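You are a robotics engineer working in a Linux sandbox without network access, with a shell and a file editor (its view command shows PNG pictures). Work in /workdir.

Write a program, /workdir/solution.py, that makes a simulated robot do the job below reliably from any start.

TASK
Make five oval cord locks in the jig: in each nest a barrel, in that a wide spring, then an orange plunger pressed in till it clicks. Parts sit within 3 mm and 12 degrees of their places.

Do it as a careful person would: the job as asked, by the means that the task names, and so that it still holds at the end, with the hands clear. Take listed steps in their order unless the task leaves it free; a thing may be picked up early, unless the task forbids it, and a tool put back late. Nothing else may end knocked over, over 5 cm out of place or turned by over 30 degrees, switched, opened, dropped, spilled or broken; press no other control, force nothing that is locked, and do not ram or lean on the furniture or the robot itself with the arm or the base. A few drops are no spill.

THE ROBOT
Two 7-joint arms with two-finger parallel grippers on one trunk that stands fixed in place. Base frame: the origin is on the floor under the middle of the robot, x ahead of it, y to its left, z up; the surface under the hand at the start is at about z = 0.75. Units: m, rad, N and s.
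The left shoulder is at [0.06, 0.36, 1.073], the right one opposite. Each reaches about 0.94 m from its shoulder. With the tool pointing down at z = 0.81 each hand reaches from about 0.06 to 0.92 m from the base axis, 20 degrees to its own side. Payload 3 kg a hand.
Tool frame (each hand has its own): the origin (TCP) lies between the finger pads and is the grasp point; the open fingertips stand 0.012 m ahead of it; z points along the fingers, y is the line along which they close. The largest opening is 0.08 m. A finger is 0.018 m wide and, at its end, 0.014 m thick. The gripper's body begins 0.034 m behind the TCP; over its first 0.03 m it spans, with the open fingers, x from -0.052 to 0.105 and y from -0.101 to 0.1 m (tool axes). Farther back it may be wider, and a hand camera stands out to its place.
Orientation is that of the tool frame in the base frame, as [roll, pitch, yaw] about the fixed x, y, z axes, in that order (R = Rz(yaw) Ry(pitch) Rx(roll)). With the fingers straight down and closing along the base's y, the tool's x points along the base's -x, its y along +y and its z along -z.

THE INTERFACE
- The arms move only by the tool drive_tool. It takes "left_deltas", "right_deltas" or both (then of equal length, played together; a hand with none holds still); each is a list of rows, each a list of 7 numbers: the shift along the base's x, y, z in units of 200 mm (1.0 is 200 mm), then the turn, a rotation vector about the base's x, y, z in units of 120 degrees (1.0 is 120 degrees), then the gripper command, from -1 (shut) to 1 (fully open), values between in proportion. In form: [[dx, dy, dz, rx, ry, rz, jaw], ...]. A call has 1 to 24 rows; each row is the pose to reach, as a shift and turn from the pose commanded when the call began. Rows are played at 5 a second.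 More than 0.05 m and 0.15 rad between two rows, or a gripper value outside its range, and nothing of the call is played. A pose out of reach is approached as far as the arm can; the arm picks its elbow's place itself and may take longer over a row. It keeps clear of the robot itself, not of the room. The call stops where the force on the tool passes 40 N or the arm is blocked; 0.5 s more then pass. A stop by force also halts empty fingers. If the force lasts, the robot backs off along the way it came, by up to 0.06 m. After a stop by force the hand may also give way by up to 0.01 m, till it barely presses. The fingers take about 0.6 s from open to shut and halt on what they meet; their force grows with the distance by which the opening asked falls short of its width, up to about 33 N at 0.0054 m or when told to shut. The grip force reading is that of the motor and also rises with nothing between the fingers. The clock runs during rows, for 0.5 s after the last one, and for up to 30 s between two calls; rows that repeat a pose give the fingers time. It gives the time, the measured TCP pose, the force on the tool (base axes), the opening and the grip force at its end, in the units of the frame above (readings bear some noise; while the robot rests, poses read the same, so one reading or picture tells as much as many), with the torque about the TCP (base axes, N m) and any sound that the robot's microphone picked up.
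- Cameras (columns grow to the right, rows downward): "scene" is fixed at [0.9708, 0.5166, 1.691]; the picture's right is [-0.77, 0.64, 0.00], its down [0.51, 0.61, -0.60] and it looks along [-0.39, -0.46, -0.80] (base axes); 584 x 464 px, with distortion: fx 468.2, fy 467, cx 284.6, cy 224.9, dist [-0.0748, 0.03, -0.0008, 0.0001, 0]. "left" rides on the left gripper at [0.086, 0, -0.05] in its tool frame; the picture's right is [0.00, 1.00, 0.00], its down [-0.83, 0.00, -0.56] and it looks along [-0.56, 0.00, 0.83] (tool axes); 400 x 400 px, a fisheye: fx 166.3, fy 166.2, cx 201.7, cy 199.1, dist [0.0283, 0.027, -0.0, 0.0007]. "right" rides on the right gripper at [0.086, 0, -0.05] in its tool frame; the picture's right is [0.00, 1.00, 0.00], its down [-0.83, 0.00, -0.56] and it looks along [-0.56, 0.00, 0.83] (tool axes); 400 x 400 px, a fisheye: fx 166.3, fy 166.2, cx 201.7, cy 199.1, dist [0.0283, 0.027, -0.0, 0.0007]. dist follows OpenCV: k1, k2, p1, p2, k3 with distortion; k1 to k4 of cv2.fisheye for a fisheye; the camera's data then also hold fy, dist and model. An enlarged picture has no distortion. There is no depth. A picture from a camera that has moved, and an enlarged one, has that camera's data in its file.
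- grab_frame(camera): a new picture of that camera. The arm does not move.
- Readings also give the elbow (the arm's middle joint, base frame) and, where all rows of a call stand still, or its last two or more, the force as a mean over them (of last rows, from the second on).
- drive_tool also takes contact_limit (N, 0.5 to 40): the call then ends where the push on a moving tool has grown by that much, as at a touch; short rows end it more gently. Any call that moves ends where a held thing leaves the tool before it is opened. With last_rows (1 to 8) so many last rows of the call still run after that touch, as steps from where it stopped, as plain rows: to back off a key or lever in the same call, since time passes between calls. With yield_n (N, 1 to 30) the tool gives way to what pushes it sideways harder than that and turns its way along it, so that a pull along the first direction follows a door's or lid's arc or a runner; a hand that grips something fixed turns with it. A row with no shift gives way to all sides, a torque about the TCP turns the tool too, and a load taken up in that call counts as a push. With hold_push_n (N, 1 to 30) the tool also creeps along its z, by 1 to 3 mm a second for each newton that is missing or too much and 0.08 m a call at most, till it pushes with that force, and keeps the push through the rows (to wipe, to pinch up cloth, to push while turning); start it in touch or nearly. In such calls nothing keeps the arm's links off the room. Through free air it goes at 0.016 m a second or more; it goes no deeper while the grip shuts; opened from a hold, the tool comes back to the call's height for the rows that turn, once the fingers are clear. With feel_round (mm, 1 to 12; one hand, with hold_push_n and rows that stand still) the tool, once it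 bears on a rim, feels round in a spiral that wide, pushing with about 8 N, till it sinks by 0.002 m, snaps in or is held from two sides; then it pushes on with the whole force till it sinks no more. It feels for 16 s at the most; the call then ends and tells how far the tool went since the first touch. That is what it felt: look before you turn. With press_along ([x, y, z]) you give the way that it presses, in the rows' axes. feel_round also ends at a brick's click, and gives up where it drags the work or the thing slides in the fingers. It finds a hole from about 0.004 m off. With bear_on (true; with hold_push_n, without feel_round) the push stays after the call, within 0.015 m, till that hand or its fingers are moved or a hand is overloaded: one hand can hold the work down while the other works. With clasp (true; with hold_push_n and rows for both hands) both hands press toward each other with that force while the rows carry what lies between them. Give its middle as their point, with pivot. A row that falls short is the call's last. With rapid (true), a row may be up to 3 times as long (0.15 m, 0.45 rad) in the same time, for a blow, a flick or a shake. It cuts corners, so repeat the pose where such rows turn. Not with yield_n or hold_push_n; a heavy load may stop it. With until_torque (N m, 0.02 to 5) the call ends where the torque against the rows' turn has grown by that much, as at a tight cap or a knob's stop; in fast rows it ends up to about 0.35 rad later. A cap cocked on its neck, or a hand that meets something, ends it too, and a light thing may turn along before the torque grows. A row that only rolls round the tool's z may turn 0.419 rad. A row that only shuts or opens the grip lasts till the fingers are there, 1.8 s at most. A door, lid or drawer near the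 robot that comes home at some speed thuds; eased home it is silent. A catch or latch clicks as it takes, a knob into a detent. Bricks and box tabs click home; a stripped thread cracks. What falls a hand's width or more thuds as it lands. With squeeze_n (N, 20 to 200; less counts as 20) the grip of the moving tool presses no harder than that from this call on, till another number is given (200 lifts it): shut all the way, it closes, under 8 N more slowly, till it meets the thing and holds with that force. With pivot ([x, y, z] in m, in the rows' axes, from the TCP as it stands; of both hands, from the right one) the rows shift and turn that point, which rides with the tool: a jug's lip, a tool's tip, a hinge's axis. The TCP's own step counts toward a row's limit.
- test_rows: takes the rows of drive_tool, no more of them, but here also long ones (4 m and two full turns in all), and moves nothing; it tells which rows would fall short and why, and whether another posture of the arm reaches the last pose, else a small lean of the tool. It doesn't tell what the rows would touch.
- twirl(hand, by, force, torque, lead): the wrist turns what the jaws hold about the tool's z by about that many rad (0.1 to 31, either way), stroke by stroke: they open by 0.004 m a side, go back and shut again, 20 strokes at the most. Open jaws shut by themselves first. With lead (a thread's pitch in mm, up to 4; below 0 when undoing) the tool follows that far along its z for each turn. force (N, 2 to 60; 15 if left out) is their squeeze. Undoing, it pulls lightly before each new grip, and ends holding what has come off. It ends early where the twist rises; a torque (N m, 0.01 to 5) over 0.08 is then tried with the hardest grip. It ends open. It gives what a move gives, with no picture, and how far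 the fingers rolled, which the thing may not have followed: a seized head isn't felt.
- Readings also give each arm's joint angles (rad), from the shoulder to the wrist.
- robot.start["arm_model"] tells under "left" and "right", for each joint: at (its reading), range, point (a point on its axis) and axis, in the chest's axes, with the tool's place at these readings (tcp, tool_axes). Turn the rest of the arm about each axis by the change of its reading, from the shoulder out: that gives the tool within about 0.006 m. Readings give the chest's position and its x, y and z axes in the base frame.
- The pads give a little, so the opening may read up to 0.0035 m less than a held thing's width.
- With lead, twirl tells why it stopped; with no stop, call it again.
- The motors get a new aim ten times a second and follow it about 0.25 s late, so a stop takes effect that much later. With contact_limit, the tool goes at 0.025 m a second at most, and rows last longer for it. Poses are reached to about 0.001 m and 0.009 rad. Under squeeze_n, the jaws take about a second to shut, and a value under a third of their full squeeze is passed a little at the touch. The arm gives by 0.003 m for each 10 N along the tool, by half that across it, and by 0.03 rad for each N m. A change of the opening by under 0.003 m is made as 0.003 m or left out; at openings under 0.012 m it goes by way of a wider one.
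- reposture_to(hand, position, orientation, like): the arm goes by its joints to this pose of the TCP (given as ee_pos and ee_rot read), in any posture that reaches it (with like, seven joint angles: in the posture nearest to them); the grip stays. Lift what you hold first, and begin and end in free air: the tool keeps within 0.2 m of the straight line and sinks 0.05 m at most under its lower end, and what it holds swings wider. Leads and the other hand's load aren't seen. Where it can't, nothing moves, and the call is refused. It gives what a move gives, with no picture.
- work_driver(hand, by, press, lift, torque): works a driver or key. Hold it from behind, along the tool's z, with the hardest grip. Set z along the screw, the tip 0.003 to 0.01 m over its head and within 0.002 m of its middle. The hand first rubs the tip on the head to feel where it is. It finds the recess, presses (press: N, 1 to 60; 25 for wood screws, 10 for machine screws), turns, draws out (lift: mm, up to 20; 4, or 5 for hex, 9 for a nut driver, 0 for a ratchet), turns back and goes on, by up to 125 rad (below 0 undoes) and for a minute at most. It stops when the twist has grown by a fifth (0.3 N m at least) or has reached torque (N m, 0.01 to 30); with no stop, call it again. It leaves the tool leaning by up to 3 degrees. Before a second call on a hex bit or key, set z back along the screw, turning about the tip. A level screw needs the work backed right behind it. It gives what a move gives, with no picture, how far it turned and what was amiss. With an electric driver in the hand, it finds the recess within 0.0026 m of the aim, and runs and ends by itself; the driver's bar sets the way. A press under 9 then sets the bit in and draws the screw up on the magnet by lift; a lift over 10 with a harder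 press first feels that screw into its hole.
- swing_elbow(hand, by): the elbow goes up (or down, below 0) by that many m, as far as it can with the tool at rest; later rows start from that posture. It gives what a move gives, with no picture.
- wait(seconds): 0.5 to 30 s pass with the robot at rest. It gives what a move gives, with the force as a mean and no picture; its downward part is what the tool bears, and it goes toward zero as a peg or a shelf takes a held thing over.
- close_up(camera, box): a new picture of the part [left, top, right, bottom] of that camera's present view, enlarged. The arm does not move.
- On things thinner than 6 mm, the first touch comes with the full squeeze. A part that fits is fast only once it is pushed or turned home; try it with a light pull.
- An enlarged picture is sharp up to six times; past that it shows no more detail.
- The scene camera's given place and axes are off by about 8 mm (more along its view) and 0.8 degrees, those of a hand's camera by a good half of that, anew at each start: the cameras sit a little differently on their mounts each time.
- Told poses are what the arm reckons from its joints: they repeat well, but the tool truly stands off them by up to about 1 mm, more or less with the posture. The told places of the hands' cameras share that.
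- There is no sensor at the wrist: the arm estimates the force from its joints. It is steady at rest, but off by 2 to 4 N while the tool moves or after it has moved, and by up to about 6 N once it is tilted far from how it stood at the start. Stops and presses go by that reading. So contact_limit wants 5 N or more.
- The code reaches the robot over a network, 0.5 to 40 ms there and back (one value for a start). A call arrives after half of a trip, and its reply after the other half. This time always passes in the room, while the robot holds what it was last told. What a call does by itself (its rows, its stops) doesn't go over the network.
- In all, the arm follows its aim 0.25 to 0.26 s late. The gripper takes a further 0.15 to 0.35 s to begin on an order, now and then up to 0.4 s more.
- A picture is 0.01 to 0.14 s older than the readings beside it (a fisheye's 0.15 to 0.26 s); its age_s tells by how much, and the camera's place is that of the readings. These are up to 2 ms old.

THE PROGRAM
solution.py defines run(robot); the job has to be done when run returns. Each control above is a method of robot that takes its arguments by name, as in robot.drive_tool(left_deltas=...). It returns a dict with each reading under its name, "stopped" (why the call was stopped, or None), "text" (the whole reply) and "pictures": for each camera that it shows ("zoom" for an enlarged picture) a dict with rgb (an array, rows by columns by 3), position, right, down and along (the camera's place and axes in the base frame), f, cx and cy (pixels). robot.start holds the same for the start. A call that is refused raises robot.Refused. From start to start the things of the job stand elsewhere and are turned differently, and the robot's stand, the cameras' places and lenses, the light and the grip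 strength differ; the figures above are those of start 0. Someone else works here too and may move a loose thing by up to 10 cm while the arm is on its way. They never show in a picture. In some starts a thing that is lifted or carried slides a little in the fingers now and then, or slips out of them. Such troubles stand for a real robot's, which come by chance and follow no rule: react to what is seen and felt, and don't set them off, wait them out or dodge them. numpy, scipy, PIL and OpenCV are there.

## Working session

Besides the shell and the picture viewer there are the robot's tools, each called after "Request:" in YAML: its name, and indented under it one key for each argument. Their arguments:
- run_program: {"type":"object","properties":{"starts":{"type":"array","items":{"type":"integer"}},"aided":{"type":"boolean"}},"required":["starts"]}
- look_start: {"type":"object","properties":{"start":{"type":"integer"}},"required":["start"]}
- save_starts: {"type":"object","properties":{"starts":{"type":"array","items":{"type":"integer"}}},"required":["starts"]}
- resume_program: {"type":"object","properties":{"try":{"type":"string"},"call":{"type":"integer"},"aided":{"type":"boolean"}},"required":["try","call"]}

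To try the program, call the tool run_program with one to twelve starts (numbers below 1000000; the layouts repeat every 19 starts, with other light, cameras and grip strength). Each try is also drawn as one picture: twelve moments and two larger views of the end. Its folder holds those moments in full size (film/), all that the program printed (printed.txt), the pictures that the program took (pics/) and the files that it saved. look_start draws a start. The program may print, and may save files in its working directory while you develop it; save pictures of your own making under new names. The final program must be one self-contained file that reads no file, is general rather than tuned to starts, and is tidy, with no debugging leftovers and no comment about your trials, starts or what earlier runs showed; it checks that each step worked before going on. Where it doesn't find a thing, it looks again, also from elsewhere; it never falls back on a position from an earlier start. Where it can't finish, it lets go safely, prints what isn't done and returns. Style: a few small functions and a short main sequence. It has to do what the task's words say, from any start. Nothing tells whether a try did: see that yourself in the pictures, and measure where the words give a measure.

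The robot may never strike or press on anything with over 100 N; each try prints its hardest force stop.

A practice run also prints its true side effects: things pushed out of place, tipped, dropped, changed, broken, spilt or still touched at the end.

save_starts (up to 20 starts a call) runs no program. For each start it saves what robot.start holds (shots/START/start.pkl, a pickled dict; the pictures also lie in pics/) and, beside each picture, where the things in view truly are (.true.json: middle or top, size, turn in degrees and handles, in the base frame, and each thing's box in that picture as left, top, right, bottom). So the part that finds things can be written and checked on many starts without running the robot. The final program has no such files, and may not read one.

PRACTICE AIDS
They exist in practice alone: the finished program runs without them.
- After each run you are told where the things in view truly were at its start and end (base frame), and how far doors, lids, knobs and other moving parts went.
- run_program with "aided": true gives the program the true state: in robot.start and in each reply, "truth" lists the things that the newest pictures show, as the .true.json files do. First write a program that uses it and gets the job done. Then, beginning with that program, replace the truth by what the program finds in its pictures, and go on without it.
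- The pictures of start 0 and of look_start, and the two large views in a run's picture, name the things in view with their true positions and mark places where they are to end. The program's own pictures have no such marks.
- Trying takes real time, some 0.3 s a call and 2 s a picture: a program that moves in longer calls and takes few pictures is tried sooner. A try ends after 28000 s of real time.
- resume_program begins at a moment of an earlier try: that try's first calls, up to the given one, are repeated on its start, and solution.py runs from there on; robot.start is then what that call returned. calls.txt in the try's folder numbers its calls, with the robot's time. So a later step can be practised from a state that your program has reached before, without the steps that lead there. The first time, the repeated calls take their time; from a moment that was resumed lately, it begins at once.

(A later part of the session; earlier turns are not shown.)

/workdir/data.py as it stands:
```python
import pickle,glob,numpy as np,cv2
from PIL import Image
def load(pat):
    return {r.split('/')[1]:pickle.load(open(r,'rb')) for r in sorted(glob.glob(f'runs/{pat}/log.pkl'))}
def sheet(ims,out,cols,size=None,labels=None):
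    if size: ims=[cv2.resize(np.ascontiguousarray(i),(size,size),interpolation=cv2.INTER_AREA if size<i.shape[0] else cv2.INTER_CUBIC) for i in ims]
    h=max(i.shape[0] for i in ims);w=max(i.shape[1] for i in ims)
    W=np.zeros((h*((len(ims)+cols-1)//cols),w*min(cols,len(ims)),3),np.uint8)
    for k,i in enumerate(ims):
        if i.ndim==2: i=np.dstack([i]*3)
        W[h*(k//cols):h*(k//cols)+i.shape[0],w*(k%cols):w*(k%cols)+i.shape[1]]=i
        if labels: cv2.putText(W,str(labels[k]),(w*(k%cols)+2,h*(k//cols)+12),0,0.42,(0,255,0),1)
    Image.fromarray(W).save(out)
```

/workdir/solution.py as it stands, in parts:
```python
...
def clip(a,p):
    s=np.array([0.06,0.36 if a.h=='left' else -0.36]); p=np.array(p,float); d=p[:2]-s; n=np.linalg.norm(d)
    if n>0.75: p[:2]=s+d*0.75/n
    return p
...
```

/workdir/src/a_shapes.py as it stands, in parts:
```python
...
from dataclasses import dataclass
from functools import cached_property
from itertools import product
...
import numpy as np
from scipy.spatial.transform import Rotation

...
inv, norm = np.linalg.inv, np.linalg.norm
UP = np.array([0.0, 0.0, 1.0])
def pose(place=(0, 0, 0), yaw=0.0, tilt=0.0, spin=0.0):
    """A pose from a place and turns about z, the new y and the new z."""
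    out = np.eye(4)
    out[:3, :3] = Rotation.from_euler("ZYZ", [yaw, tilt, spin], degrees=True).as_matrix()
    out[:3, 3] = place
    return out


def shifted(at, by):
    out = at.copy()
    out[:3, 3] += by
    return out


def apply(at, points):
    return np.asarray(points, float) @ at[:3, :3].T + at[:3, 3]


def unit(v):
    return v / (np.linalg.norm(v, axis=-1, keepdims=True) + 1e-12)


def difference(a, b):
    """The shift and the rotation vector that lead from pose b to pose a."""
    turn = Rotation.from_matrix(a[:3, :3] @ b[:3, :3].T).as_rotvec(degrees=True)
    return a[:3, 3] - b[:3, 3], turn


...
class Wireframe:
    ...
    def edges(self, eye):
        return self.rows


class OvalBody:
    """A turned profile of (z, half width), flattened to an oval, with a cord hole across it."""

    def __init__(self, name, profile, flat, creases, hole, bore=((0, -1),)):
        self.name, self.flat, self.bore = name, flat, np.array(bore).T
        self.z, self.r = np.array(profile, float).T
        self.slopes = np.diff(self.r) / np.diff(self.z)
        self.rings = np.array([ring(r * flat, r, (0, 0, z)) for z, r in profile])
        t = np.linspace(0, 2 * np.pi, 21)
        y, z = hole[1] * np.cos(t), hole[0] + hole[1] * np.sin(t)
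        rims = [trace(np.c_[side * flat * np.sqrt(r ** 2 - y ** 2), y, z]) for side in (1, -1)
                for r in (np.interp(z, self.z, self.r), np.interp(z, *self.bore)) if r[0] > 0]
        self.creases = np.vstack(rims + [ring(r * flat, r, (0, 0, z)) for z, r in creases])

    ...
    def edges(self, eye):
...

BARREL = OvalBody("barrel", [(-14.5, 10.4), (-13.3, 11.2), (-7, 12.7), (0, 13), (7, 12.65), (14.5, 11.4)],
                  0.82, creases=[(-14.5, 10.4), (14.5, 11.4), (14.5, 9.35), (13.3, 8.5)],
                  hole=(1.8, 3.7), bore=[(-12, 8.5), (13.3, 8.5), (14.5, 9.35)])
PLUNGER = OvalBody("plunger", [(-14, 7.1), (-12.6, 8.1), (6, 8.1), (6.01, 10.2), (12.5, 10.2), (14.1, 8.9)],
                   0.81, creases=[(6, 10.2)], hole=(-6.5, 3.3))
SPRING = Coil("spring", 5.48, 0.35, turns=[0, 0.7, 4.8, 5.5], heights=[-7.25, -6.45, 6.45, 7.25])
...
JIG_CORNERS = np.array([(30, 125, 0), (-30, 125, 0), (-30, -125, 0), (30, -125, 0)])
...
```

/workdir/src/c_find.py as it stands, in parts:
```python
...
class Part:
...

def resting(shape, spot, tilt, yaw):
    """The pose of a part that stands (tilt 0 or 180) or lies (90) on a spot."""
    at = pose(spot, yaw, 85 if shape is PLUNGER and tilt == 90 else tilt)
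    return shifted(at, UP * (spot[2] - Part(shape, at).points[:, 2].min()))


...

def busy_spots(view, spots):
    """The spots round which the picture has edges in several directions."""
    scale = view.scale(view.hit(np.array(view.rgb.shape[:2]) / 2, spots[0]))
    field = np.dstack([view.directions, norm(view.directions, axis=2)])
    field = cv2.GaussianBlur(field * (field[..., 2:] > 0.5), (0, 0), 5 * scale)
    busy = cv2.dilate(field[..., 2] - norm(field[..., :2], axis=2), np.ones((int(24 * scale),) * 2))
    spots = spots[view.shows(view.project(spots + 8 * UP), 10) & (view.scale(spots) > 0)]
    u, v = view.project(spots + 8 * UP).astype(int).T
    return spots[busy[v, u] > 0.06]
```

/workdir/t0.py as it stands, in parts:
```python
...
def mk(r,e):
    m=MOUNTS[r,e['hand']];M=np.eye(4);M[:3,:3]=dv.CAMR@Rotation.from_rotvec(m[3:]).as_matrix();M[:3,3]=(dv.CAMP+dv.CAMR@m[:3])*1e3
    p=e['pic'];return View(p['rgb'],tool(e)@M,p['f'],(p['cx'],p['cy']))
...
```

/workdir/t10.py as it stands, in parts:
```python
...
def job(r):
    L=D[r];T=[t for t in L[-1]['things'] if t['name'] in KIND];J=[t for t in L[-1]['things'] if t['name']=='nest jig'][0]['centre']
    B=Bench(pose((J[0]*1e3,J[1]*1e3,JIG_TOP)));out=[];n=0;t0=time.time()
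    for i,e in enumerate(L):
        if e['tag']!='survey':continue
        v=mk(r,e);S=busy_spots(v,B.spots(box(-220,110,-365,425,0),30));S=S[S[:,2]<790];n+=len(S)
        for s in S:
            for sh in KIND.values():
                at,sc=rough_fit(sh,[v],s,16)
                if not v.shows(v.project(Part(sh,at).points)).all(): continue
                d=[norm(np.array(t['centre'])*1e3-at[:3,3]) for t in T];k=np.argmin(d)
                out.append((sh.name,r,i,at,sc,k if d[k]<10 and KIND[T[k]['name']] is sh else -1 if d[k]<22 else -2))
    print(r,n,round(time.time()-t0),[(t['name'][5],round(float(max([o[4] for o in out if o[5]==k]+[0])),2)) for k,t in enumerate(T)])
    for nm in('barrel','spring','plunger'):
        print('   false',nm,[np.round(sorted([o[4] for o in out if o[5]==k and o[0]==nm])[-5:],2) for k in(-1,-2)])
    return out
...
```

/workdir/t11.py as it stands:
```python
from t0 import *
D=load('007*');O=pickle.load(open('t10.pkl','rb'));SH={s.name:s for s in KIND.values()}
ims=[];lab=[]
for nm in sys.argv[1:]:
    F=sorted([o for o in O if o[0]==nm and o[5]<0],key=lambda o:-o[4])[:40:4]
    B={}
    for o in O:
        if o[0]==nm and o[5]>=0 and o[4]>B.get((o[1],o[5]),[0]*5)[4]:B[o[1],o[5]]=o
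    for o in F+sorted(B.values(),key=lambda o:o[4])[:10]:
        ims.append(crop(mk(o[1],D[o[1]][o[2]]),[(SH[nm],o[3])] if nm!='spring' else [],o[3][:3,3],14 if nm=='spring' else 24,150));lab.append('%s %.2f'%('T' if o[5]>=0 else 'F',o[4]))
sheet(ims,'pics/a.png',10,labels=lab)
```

```bash
cd /workdir && cat > src/b_vision.py <<'EOF'

# ---------------------------------------------------------------- fitting shapes to pictures


class View:
    """A pinhole picture; the camera pose's axes are right, down and along."""

    def __init__(self, rgb, camera, f, centre):
        self.rgb, self.camera, self.f, self.centre = rgb, camera, f, np.array(centre, float)
        self.eye = camera[:3, 3]
        smooth = cv2.GaussianBlur(rgb.astype(np.float32), (0, 0), 0.9)
        self.gx, self.gy = (cv2.Sobel(smooth, -1, *d) / 8 for d in ((1, 0), (0, 1)))
        self.grain = 1.2 + 2.5 * np.sqrt(np.percentile((self.gx ** 2 + self.gy ** 2).sum(2), 25))
        red, green, self.blue = cv2.split(smooth)
        reddish, yellowish = (red - green) / (red + 20), (green - self.blue) / (red + 20)
        self.colours = {"orange": (reddish > 0.32) & (yellowish > 0.09),
                        "grey": (reddish < 0.32) & (yellowish < 0.09) & (green < 170)}

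    def project(self, points):
        seen = (points - self.eye) @ self.camera[:3, :3]
        return seen[..., :2] / seen[..., 2:].clip(1) * self.f + self.centre

    def hit(self, pixel, point, normal=UP):
        """Where a pixel's ray meets the plane through a point."""
        ray = self.camera[:3, :3] @ np.r_[(pixel - self.centre) / self.f, 1]
        return self.eye + ray * ((point - self.eye) @ normal) / (ray @ normal)

    def scale(self, point):
        """Pixels per mm at a point."""
        return self.f / ((point - self.eye) @ self.camera[:3, 2]).clip(1)

    def shows(self, pixels, margin=2):
        return ((pixels > margin) & (pixels < np.array(self.rgb.shape[1::-1]) - margin)).all(-1)

    def sample(self, picture, points):
        u, v = np.rint(self.project(points)).astype(int).T
        return picture[v.clip(0, len(picture) - 1), u.clip(0, picture.shape[1] - 1)]

    def from_above(self, f, size):
        """The picture as it would be with the camera turned to look straight down."""
        level = View(self.rgb, pose(self.eye, 90, 180), f, (size / 2, size / 2))
        corners = self.eye + self.camera[:3, 2] * 500 + JIG_CORNERS
        warp = cv2.getPerspectiveTransform(*(np.float32(v.project(corners)) for v in (self, level)))
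        return View(cv2.warpPerspective(self.rgb, warp, (size, size)), level.camera, f, level.centre)

    def outline(self, shape, at):
        """The shape's visible edge points, their pixels, edge normals and lengths in mm."""
        rows = shape.edges((self.eye - at[:3, 3]) @ at[:3, :3])
        points = apply(at, rows[:, :3])
        pixels = self.project(points)
        step = (self.project(apply(at, rows[:, :3] + rows[:, 3:] / 100)) - pixels) * 100
        lengths = norm(step, axis=1) / self.scale(points)
        cell = np.unique(pixels // (2 * self.scale(at[:3, 3])) @ [1, 1e4], return_inverse=True)[1]
        crowding = (np.bincount(cell, lengths)[cell] / 2.4).clip(1)  # edges that coincide count once
        return points, pixels, unit(step[:, ::-1] * [-1, 1]), lengths / crowding

    @cached_property
    def directions(self):
        """Edge directions as vectors at twice the angle: length 1 on any clear edge, else 0."""
        xx, yy, xy = (cv2.GaussianBlur(p.sum(2), (0, 0), 0.8)
                      for p in (self.gx ** 2, self.gy ** 2, self.gx * self.gy))
        return np.float32(np.dstack([xx - yy, 2 * xy]) / (xx + yy + self.grain ** 2)[..., None])

    def nearest_edges(self, shape, pixels, normals, reach):
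        """How far along each normal the best edge lies, and how clear it is (0 to 1)."""
        offsets = np.arange(-np.ceil(reach) - 1, np.ceil(reach) + 2)
        where = (pixels[:, None] + offsets[:, None] * normals[:, None]).astype(np.float32)
        gx, gy = (cv2.remap(g, where, None, cv2.INTER_LINEAR) for g in (self.gx, self.gy))
        nx, ny = normals.T[..., None, None]
        across, along = ((g ** 2).sum(2) for g in (gx * nx + gy * ny, gx * ny - gy * nx))
        clear = ((across - 4 * along) / (across + along + self.grain ** 2)).clip(0)[:, 1:-1]
        a, b, c = (np.sqrt(across[:, k:k + len(offsets) - 2]) for k in range(3))
        clear *= (b >= a) & (b > c)
        if shape is SPRING:  # steel is brighter in blue than what lies behind it
            clear *= (gx * nx + gy * ny)[:, 1:-1, 2] < 0
        offsets = offsets[1:-1] + ((c - a) / (2 * (2 * b - a - c).clip(1e-6))).clip(-0.5, 0.5)
        best = np.arange(len(pixels)), (clear * b ** 0.25 * np.exp(-(offsets / reach) ** 2)).argmax(1)
        return offsets[best], clear[best]

    def edge_votes(self, shape, guesses, span, stride):
        """For each guess, how well its edges match at every stride of a shift by up to span pixels."""
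        field = np.pad(cv2.GaussianBlur(self.directions, (0, 0), stride), [(span,), (span,), (0,)])
        windows = sliding_window_view(field, (2 * span + 1,) * 2, (0, 1))[..., ::stride, ::stride]
        for at in guesses:
            _, pixels, normals, lengths = self.outline(shape, at)
            inside = self.shows(pixels)
            (u, v), (nx, ny) = np.rint(pixels[inside]).astype(int).T, normals[inside].T
            weights = np.float32(np.c_[nx * nx - ny * ny, 2 * nx * ny] * lengths[inside, None])
            yield np.tensordot(weights, windows[v, u], 2) / np.sqrt(lengths.sum())

    def wire_votes(self, at, span):
        """How well a drawing of the spring matches at every shift by up to span pixels."""
        centre, scale = self.project(at[:3, 3]), self.scale(at[:3, 3])
        wire = self.project(apply(at, SPRING.rows[:, :3])) - centre
        size = np.int32(2 * abs(wire).max(0) + 4 * scale).clip(8, 400)
        drawing = np.zeros(3 * size[::-1], np.float32)
        cv2.polylines(drawing, [np.int32(3 * (wire + size / 2))], False, 1, max(1, round(2 * scale)))
        drawing = cv2.GaussianBlur(cv2.resize(drawing, size, interpolation=cv2.INTER_AREA), (0, 0), 0.8)
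        patch = cv2.getRectSubPix(self.blue, size + 2 * span, centre)
        patch, drawing = (p - 0.8 * cv2.blur(p, (int(3 * scale) | 1,) * 2) for p in (patch, drawing))
        return cv2.matchTemplate(patch, drawing, cv2.TM_CCOEFF_NORMED)


def slide(shape, view, guesses, reach, keep, step=0.5, normal=UP):
    """Shift each guess within a plane to where it matches the picture; give the best few."""
    scale = view.scale(guesses[0][:3, 3])
    span, stride = int(reach * scale) + 1, 1 if shape is SPRING else max(1, round(step * scale))
    tables = ((view.wire_votes(at, span) for at in guesses) if shape is SPRING
              else view.edge_votes(shape, guesses, span, stride))
    found = []
    for at, votes in zip(guesses, tables):
        place, shift = at[:3, 3], np.array(cv2.minMaxLoc(votes)[3]) * stride - span
        found.append((votes.max(), shifted(at, view.hit(view.project(place) + shift, place, normal) - place)))
    return [at for _, at in sorted(found, key=lambda f: -f[0])[:keep]]


def refine(shape, views, at, slack, reach=1.5, prior=None):
    """Pull the pose onto the edges; slack tells how loosely the prior holds along and about x, y, z."""
    prior, hold = at if prior is None else prior, np.diag(1 / np.array(slack, float))
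    for span in np.geomspace(0.7 if shape is SPRING else reach, 0.15, 7):
        rows, wanted = [hold], [hold @ np.concatenate(difference(prior, at))]
        for view in views:
            points, pixels, normals, lengths = view.outline(shape, at)
            limit = max(span * view.scale(at[:3, 3]), 1.5)
            offsets, clear = view.nearest_edges(shape, pixels, normals, limit)
            depth = -(normals * (pixels - view.centre)).sum(1) / view.f
            pull = np.c_[normals, depth] @ view.camera[:3, :3].T * view.scale(points)[:, None]
            weight = np.sqrt(clear * lengths / (1 + (2.5 * offsets / limit) ** 2)) / limit
            rows.append(np.c_[pull, np.radians(np.cross(points - at[:3, 3], pull))] * weight[:, None])
            wanted.append(offsets * weight)
        step = np.linalg.lstsq(np.vstack(rows), np.concatenate(wanted), rcond=None)[0]
        at = turned(shifted(at, step[:3]), step[3:])
    return at


def agreement(shape, view, at):
    """How well a picture confirms the shape at this pose, from 0 to 1."""
    if shape is SPRING:
        return view.wire_votes(at, 1).max()
    _, pixels, normals, lengths = view.outline(shape, at)
    limit = max(0.25 * view.scale(at[:3, 3]), 1.0)
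    offsets, clear = view.nearest_edges(shape, pixels, normals, limit * 1.5)
    confirmed = np.minimum(2 * clear, 1) * np.exp(-0.5 * (offsets / limit) ** 2)
    return confirmed @ lengths / (lengths[view.shows(pixels)].sum() + 10)


def best_fit(shape, views, guesses, slack, **options):
    """The best of the refined guesses, with its agreement."""
    poses = [refine(shape, views, at, slack, **options) for at in guesses]
    scores = [np.mean([agreement(shape, view, at) for view in views]) for at in poses]
    return poses[np.argmax(scores)], max(scores)
EOF
python - <<'EOF'
s=open('src/a_shapes.py').read()
s=s.replace("from scipy","from numpy.lib.stride_tricks import sliding_window_view\nfrom scipy")
s=s.replace("def apply(",'''def turned(at, by):
    out = at.copy()
    out[:3, :3] = Rotation.from_rotvec(by, degrees=True).as_matrix() @ at[:3, :3]
    return out


def apply(''')
s=s.replace("def __init__(self, name, profile, flat, creases, hole, bore=((0, -1),)):\n        self.name, self.flat, self.bore = name, flat,","def __init__(self, name, colour, profile, flat, creases, hole, bore=((0, -1),)):\n        self.name, self.colour, self.flat, self.bore = name, colour, flat,")
s=s.replace('OvalBody("barrel", ','OvalBody("barrel", "grey",\n                  ').replace('OvalBody("plunger", ','OvalBody("plunger", "orange",\n                   ')
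open('src/a_shapes.py','w').write(s)
s=open('src/c_find.py').read()
a=s.index('def resting')
s=s[:a]+'''@cache
def resting(shape, tilt, yaw):
    """The pose of a part that stands (tilt 0 or 180) or lies (90) on the origin."""
    at = pose((0, 0, 0), yaw, 85 if shape is PLUNGER and tilt == 90 else tilt)
    return shifted(at, -UP * Part(shape, at).points[:, 2].min())


def colour_share(shape, view, points):
    return 1.0 if shape is SPRING else view.sample(view.colours[shape.colour], points).mean()


def rough_fit(shape, view, spot, reach):
    """The best of all the ways in which the shape may rest near a spot."""
    ways = [*product([90], range(0, 360, 15)), *product((0, 180), range(0, 180, 30))]
    guesses = slide(shape, view, [shifted(resting(shape, *way), spot) for way in ways], reach, 6, 1.0)
    at, score = best_fit(shape, [view], slide(shape, view, guesses, 2, 3), (20, 20, 9, 9, 9, 20), reach=2)
    core = (Part(shape, at).points + at[:3, 3]) / 2
    return Part(shape, at, score * min(1, 0.3 + colour_share(shape, view, core)))


'''+s[s.index('def busy_spots'):]
open('src/c_find.py','w').write(s)
s=open('src/a_shapes.py').read().replace("import cached_property","import cache, cached_property");open('src/a_shapes.py','w').write(s)
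s=open('t10.py').read().replace("at,sc=rough_fit(sh,[v],s,16)","p=rough_fit(sh,v,s,16);at,sc=p.at,p.score");open('t10.py','w').write(s)
EOF
OMP_NUM_THREADS=1 python t10.py;python t11.py barrel spring plunger
```

```text
007_start19 203 29 [('b', 0.73), ('s', 0.78), ('b', 0.69), ('s', 0.79), ('b', 0.67), ('s', 0.81), ('b', 0.71), ('s', 0.72), ('b', 0.54), ('s', 0.8), ('p', 0.81), ('p', 0.73), ('p', 0.82), ('p', 0.4), ('p', 0.87)]
   false barrel [array([0.25, 0.25, 0.26, 0.27, 0.27]), array([0.3 , 0.3 , 0.31, 0.33, 0.43])]
   false spring [array([0.35, 0.36, 0.36, 0.42, 0.47], dtype=float32), array([0.45, 0.45, 0.46, 0.48, 0.49], dtype=float32)]
   false plunger [array([0.25, 0.3 , 0.35, 0.36, 0.52]), array([0.22, 0.23, 0.23, 0.23, 0.24])]
007_start27 209 30 [('b', 0.72), ('s', 0.81), ('b', 0.63), ('s', 0.86), ('b', 0.65), ('s', 0.82), ('b', 0.72), ('s', 0.84), ('b', 0.7), ('s', 0.87), ('p', 0.74), ('p', 0.65), ('p', 0.46), ('p', 0.71), ('p', 0.73), ('b', 0.72)]
   false barrel [array([0.21, 0.22, 0.23, 0.23, 0.23]), array([0.32, 0.32, 0.38, 0.55, 0.55])]
   false spring [array([0.37, 0.38, 0.39, 0.44, 0.53], dtype=float32), array([0.45, 0.48, 0.49, 0.49, 0.51], dtype=float32)]
   false plunger [array([0.27, 0.3 , 0.34, 0.39, 0.41]), array([0.23, 0.24, 0.25, 0.25, 0.25])]
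007_start32 193 29 [('b', 0.7), ('s', 0.67), ('b', 0.71), ('b', 0.65), ('b', 0.71), ('b', 0.72), ('s', 0.92), ('p', 0.73), ('p', 0.83), ('p', 0.69), ('p', 0.86), ('p', 0.69), ('s', 0.46), ('s', 0.84), ('s', 0.74)]
   false barrel [array([0.26, 0.26, 0.29, 0.32, 0.34]), array([0.33, 0.35, 0.4 , 0.42, 0.42])]
   false spring [array([0.42, 0.43, 0.47, 0.48, 0.5 ], dtype=float32), array([0.45, 0.45, 0.46, 0.46, 0.53], dtype=float32)]
   false plunger [array([0.42, 0.42, 0.43, 0.44, 0.47]), array([0.14, 0.14, 0.14, 0.15, 0.18])]
007_start23 175 25 [('b', 0.67), ('s', 0.78), ('b', 0.67), ('s', 0.84), ('b', 0.67), ('s', 0.83), ('b', 0.76), ('s', 0.58), ('b', 0.73), ('s', 0.82), ('p', 0.79), ('p', 0.82), ('p', 0.78), ('p', 0.76), ('p', 0.84)]
   false barrel [array([0.26, 0.26, 0.32, 0.33, 0.41]), array([0.34, 0.34, 0.34, 0.35, 0.63])]
   false spring [array([0.36, 0.36, 0.37, 0.4 , 0.41], dtype=float32), array([0.44, 0.44, 0.45, 0.45, 0.5 ], dtype=float32)]
   false plunger [array([0.36, 0.37, 0.37, 0.37, 0.4 ]), array([0.21, 0.22, 0.23, 0.24, 0.24])]
007_start24 192 28 [('b', 0.69), ('s', 0.57), ('b', 0.69), ('s', 0.84), ('b', 0.71), ('s', 0.85), ('b', 0.75), ('s', 0.78), ('b', 0.6), ('s', 0.8), ('p', 0.75), ('p', 0.82), ('p', 0.74), ('p', 0.61), ('p', 0.7)]
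   false barrel [array([0.22, 0.23, 0.25, 0.3 , 0.46]), array([0.33, 0.34, 0.37, 0.38, 0.55])]
   false spring [array([0.39, 0.4 , 0.41, 0.41, 0.43], dtype=float32), array([0.46, 0.46, 0.5 , 0.5 , 0.57], dtype=float32)]
   false plunger [array([0.23, 0.24, 0.28, 0.34, 0.4 ]), array([0.23, 0.25, 0.25, 0.25, 0.25])]
007_start29 164 24 [('b', 0.61), ('s', 0.65), ('b', 0.62), ('s', 0.82), ('b', 0.72), ('s', 0.82), ('b', 0.73), ('s', 0.81), ('b', 0.63), ('s', 0.85), ('p', 0.77), ('p', 0.82), ('p', 0.79), ('p', 0.4), ('p', 0.9)]
   false barrel [array([0.24, 0.25, 0.25, 0.28, 0.31]), array([0.34, 0.35, 0.44, 0.45, 0.6 ])]
   false spring [array([0.31, 0.32, 0.32, 0.34, 0.36], dtype=float32), array([0.47, 0.5 , 0.51, 0.54, 0.55], dtype=float32)]
   false plunger [array([0.24, 0.29, 0.33, 0.36, 0.36]), array([0.22, 0.23, 0.25, 0.25, 0.25])]
```

View /workdir/pics/a.png

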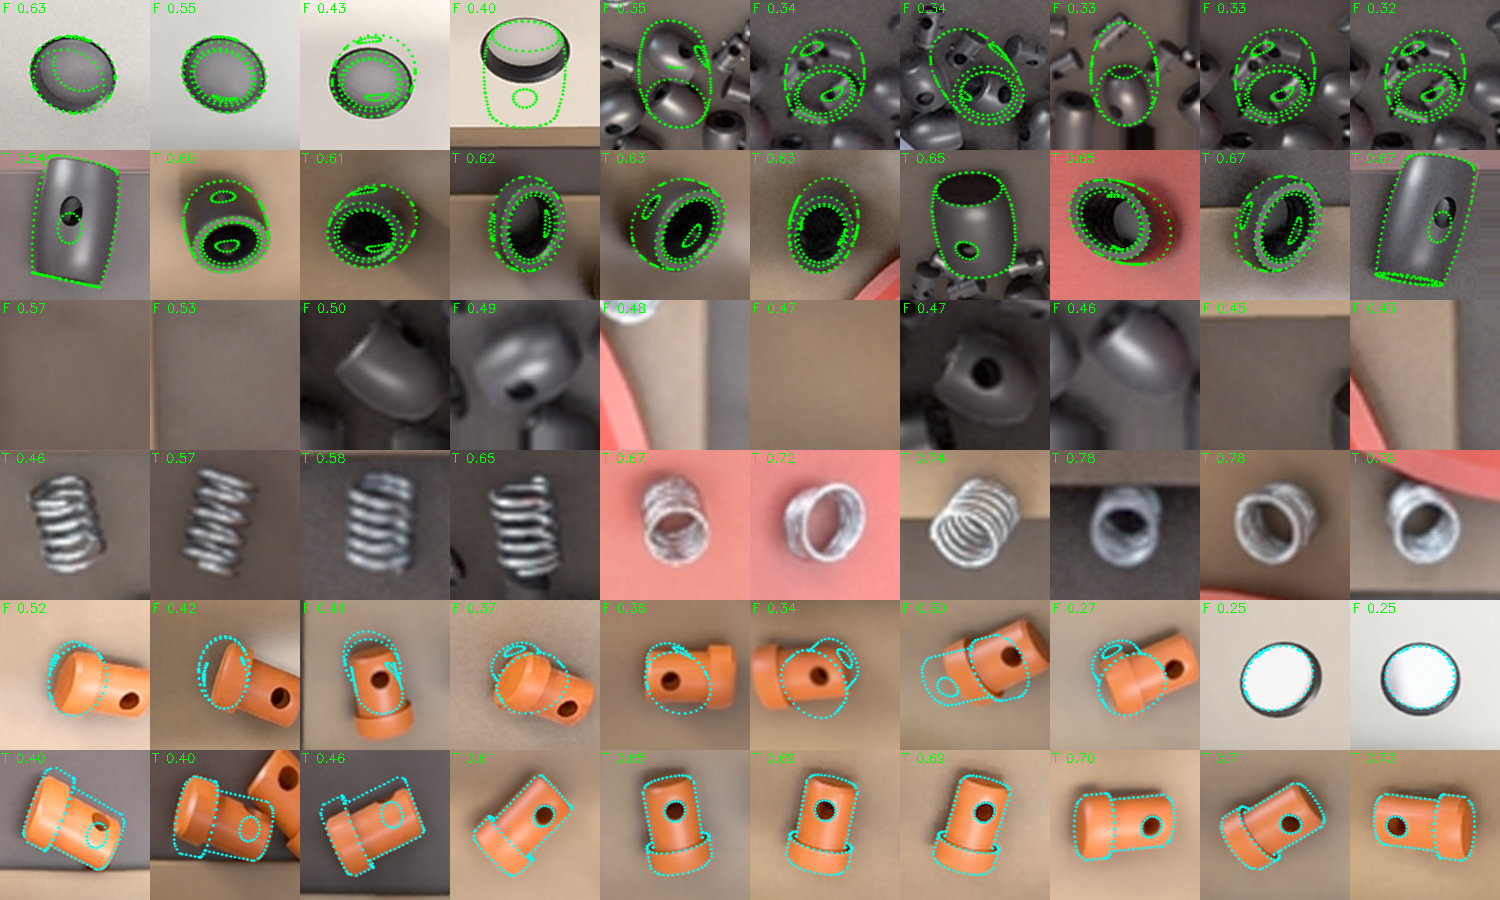

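```bash
cd /workdir && python - <<'EOF'
s=open('src/c_find.py').read()
s=s.replace("def resting(shape, tilt, yaw):","def resting(shape, tilt, yaw, spin=0):").replace("tilt == 90 else tilt)","tilt == 90 else tilt, spin)")
s=s.replace("[*product([90], range(0, 360, 15)), *product","[*product([90], range(0, 360, 15), (0, 130, 230)), *product")
open('src/c_find.py','w').write(s)
EOF
cat > t13.py <<'EOF'
from t0 import *
from multiprocessing import Pool
cv2.setNumThreads(1)
D=load('007*');O=pickle.load(open('t10.pkl','rb'))
S=[o for o in O if o[0]=='spring']
TR=[];FA=sorted([o for o in S if o[5]==-2],key=lambda o:-o[4])[:160:2]
for r,L in D.items():
    for t in L[-1]['things']:
        if t['name']=='wide spring' and (t['tilt']>10 or np.random.RandomState(int(t['yaw'])+360).rand()<.4):
            c=np.array(t['centre'])*1e3
            for i,e in enumerate(L):
                if e['tag']=='survey' and mk(r,e).shows(mk(r,e).project(c),25): TR.append(('spring',r,i,pose(c),t['tilt']))
def job(par):
    hp,w,fl,dark,lg=par
    def wire_votes(self, at, span):
        centre, scale = self.project(at[:3, 3]), self.scale(at[:3, 3])
        P=apply(at, SPRING.rows[:, :3]);wire = self.project(P) - centre
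        size = np.int32(2 * abs(wire).max(0) + 4 * scale).clip(8, 400)
        drawing = np.zeros(3 * size[::-1], np.float32);q=np.int32(3 * (wire + size / 2))
        seg=np.stack([q[1:],q[:-1]],1)[abs(unit(np.diff(P,axis=0))[:,2])<dark]
        cv2.polylines(drawing, seg, False, 1, max(1, round(2 * scale)))
        drawing = cv2.GaussianBlur(cv2.resize(drawing, size, interpolation=cv2.INTER_AREA), (0, 0), 0.9)
        patch = cv2.getRectSubPix(self.blue, size + 2 * span, centre)
        if lg: patch=np.sqrt(patch)*20
        patch, drawing = (p - w * cv2.blur(p, (int(hp * scale) | 1,) * 2) for p in (patch, drawing))
        patch[::2]+=fl
        return cv2.matchTemplate(patch, drawing, cv2.TM_CCOEFF_NORMED)
    View.wire_votes=wire_votes
    f=lambda o:rough_fit(SPRING,mk(o[1],D[o[1]][o[2]]),o[3][:3,3]+[5,4,-6],12).score
    t=np.array([f(o) for o in TR]);ly=np.array([o[4]>10 for o in TR])
    print(par,'lying',np.sort(t[ly]),'up',np.sort(t[~ly])[:3],'false',np.sort([f(o) for o in FA])[[-10,-3,-2,-1]],flush=True)
if __name__=='__main__': Pool(2).map(job,eval(sys.argv[1]))
EOF
OMP_NUM_THREADS=1 python t13.py "[(3,.8,8,2,0),(3,.8,8,.7,0),(2,.9,6,2,0),(2,.9,6,.7,0),(2,.9,6,.7,1),(2,1,4,.7,0),(3,1,6,.7,0),(3,.9,8,.85,0),(3,.9,8,.6,0),(1.5,.95,4,.7,0)]"
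```

```text
(2, 0.9, 6, 2, 0) lying [0.51 0.52 0.53 0.58 0.64] up [0.43 0.57 0.65] false [0.32 0.35 0.36 0.37]
(3, 0.8, 8, 2, 0) lying [0.52 0.56 0.57 0.6  0.64] up [0.5 0.6 0.7] false [0.38 0.44 0.48 0.48]
(2, 0.9, 6, 0.7, 0) lying [0.5  0.58 0.59 0.7  0.71] up [0.43 0.57 0.65] false [0.33 0.36 0.36 0.38]
(3, 0.8, 8, 0.7, 0) lying [0.52 0.64 0.71 0.72 0.73] up [0.5 0.6 0.7] false [0.43 0.5  0.52 0.52]
(2, 0.9, 6, 0.7, 1) lying [0.51 0.55 0.67 0.71 0.74] up [0.44 0.58 0.66] false [0.36 0.45 0.45 0.46]
(3, 1, 6, 0.7, 0) lying [0.44 0.47 0.7  0.73 0.73] up [0.53 0.65 0.66] false [0.3  0.32 0.34 0.36]
(2, 1, 4, 0.7, 0) lying [0.42 0.46 0.68 0.71 0.73] up [0.46 0.58 0.58] false [0.24 0.3  0.31 0.44]
(3, 0.9, 8, 0.85, 0) lying [0.55 0.56 0.58 0.71 0.71] up [0.49 0.65 0.66] false [0.32 0.34 0.34 0.35]
(3, 0.9, 8, 0.6, 0) lying [0.57 0.59 0.66 0.72 0.73] up [0.49 0.65 0.66] false [0.31 0.34 0.34 0.34]
(1.5, 0.95, 4, 0.7, 0) lying [0.37 0.49 0.69 0.71 0.73] up [0.5  0.61 0.63] false [0.31 0.46 0.48 0.49]
```

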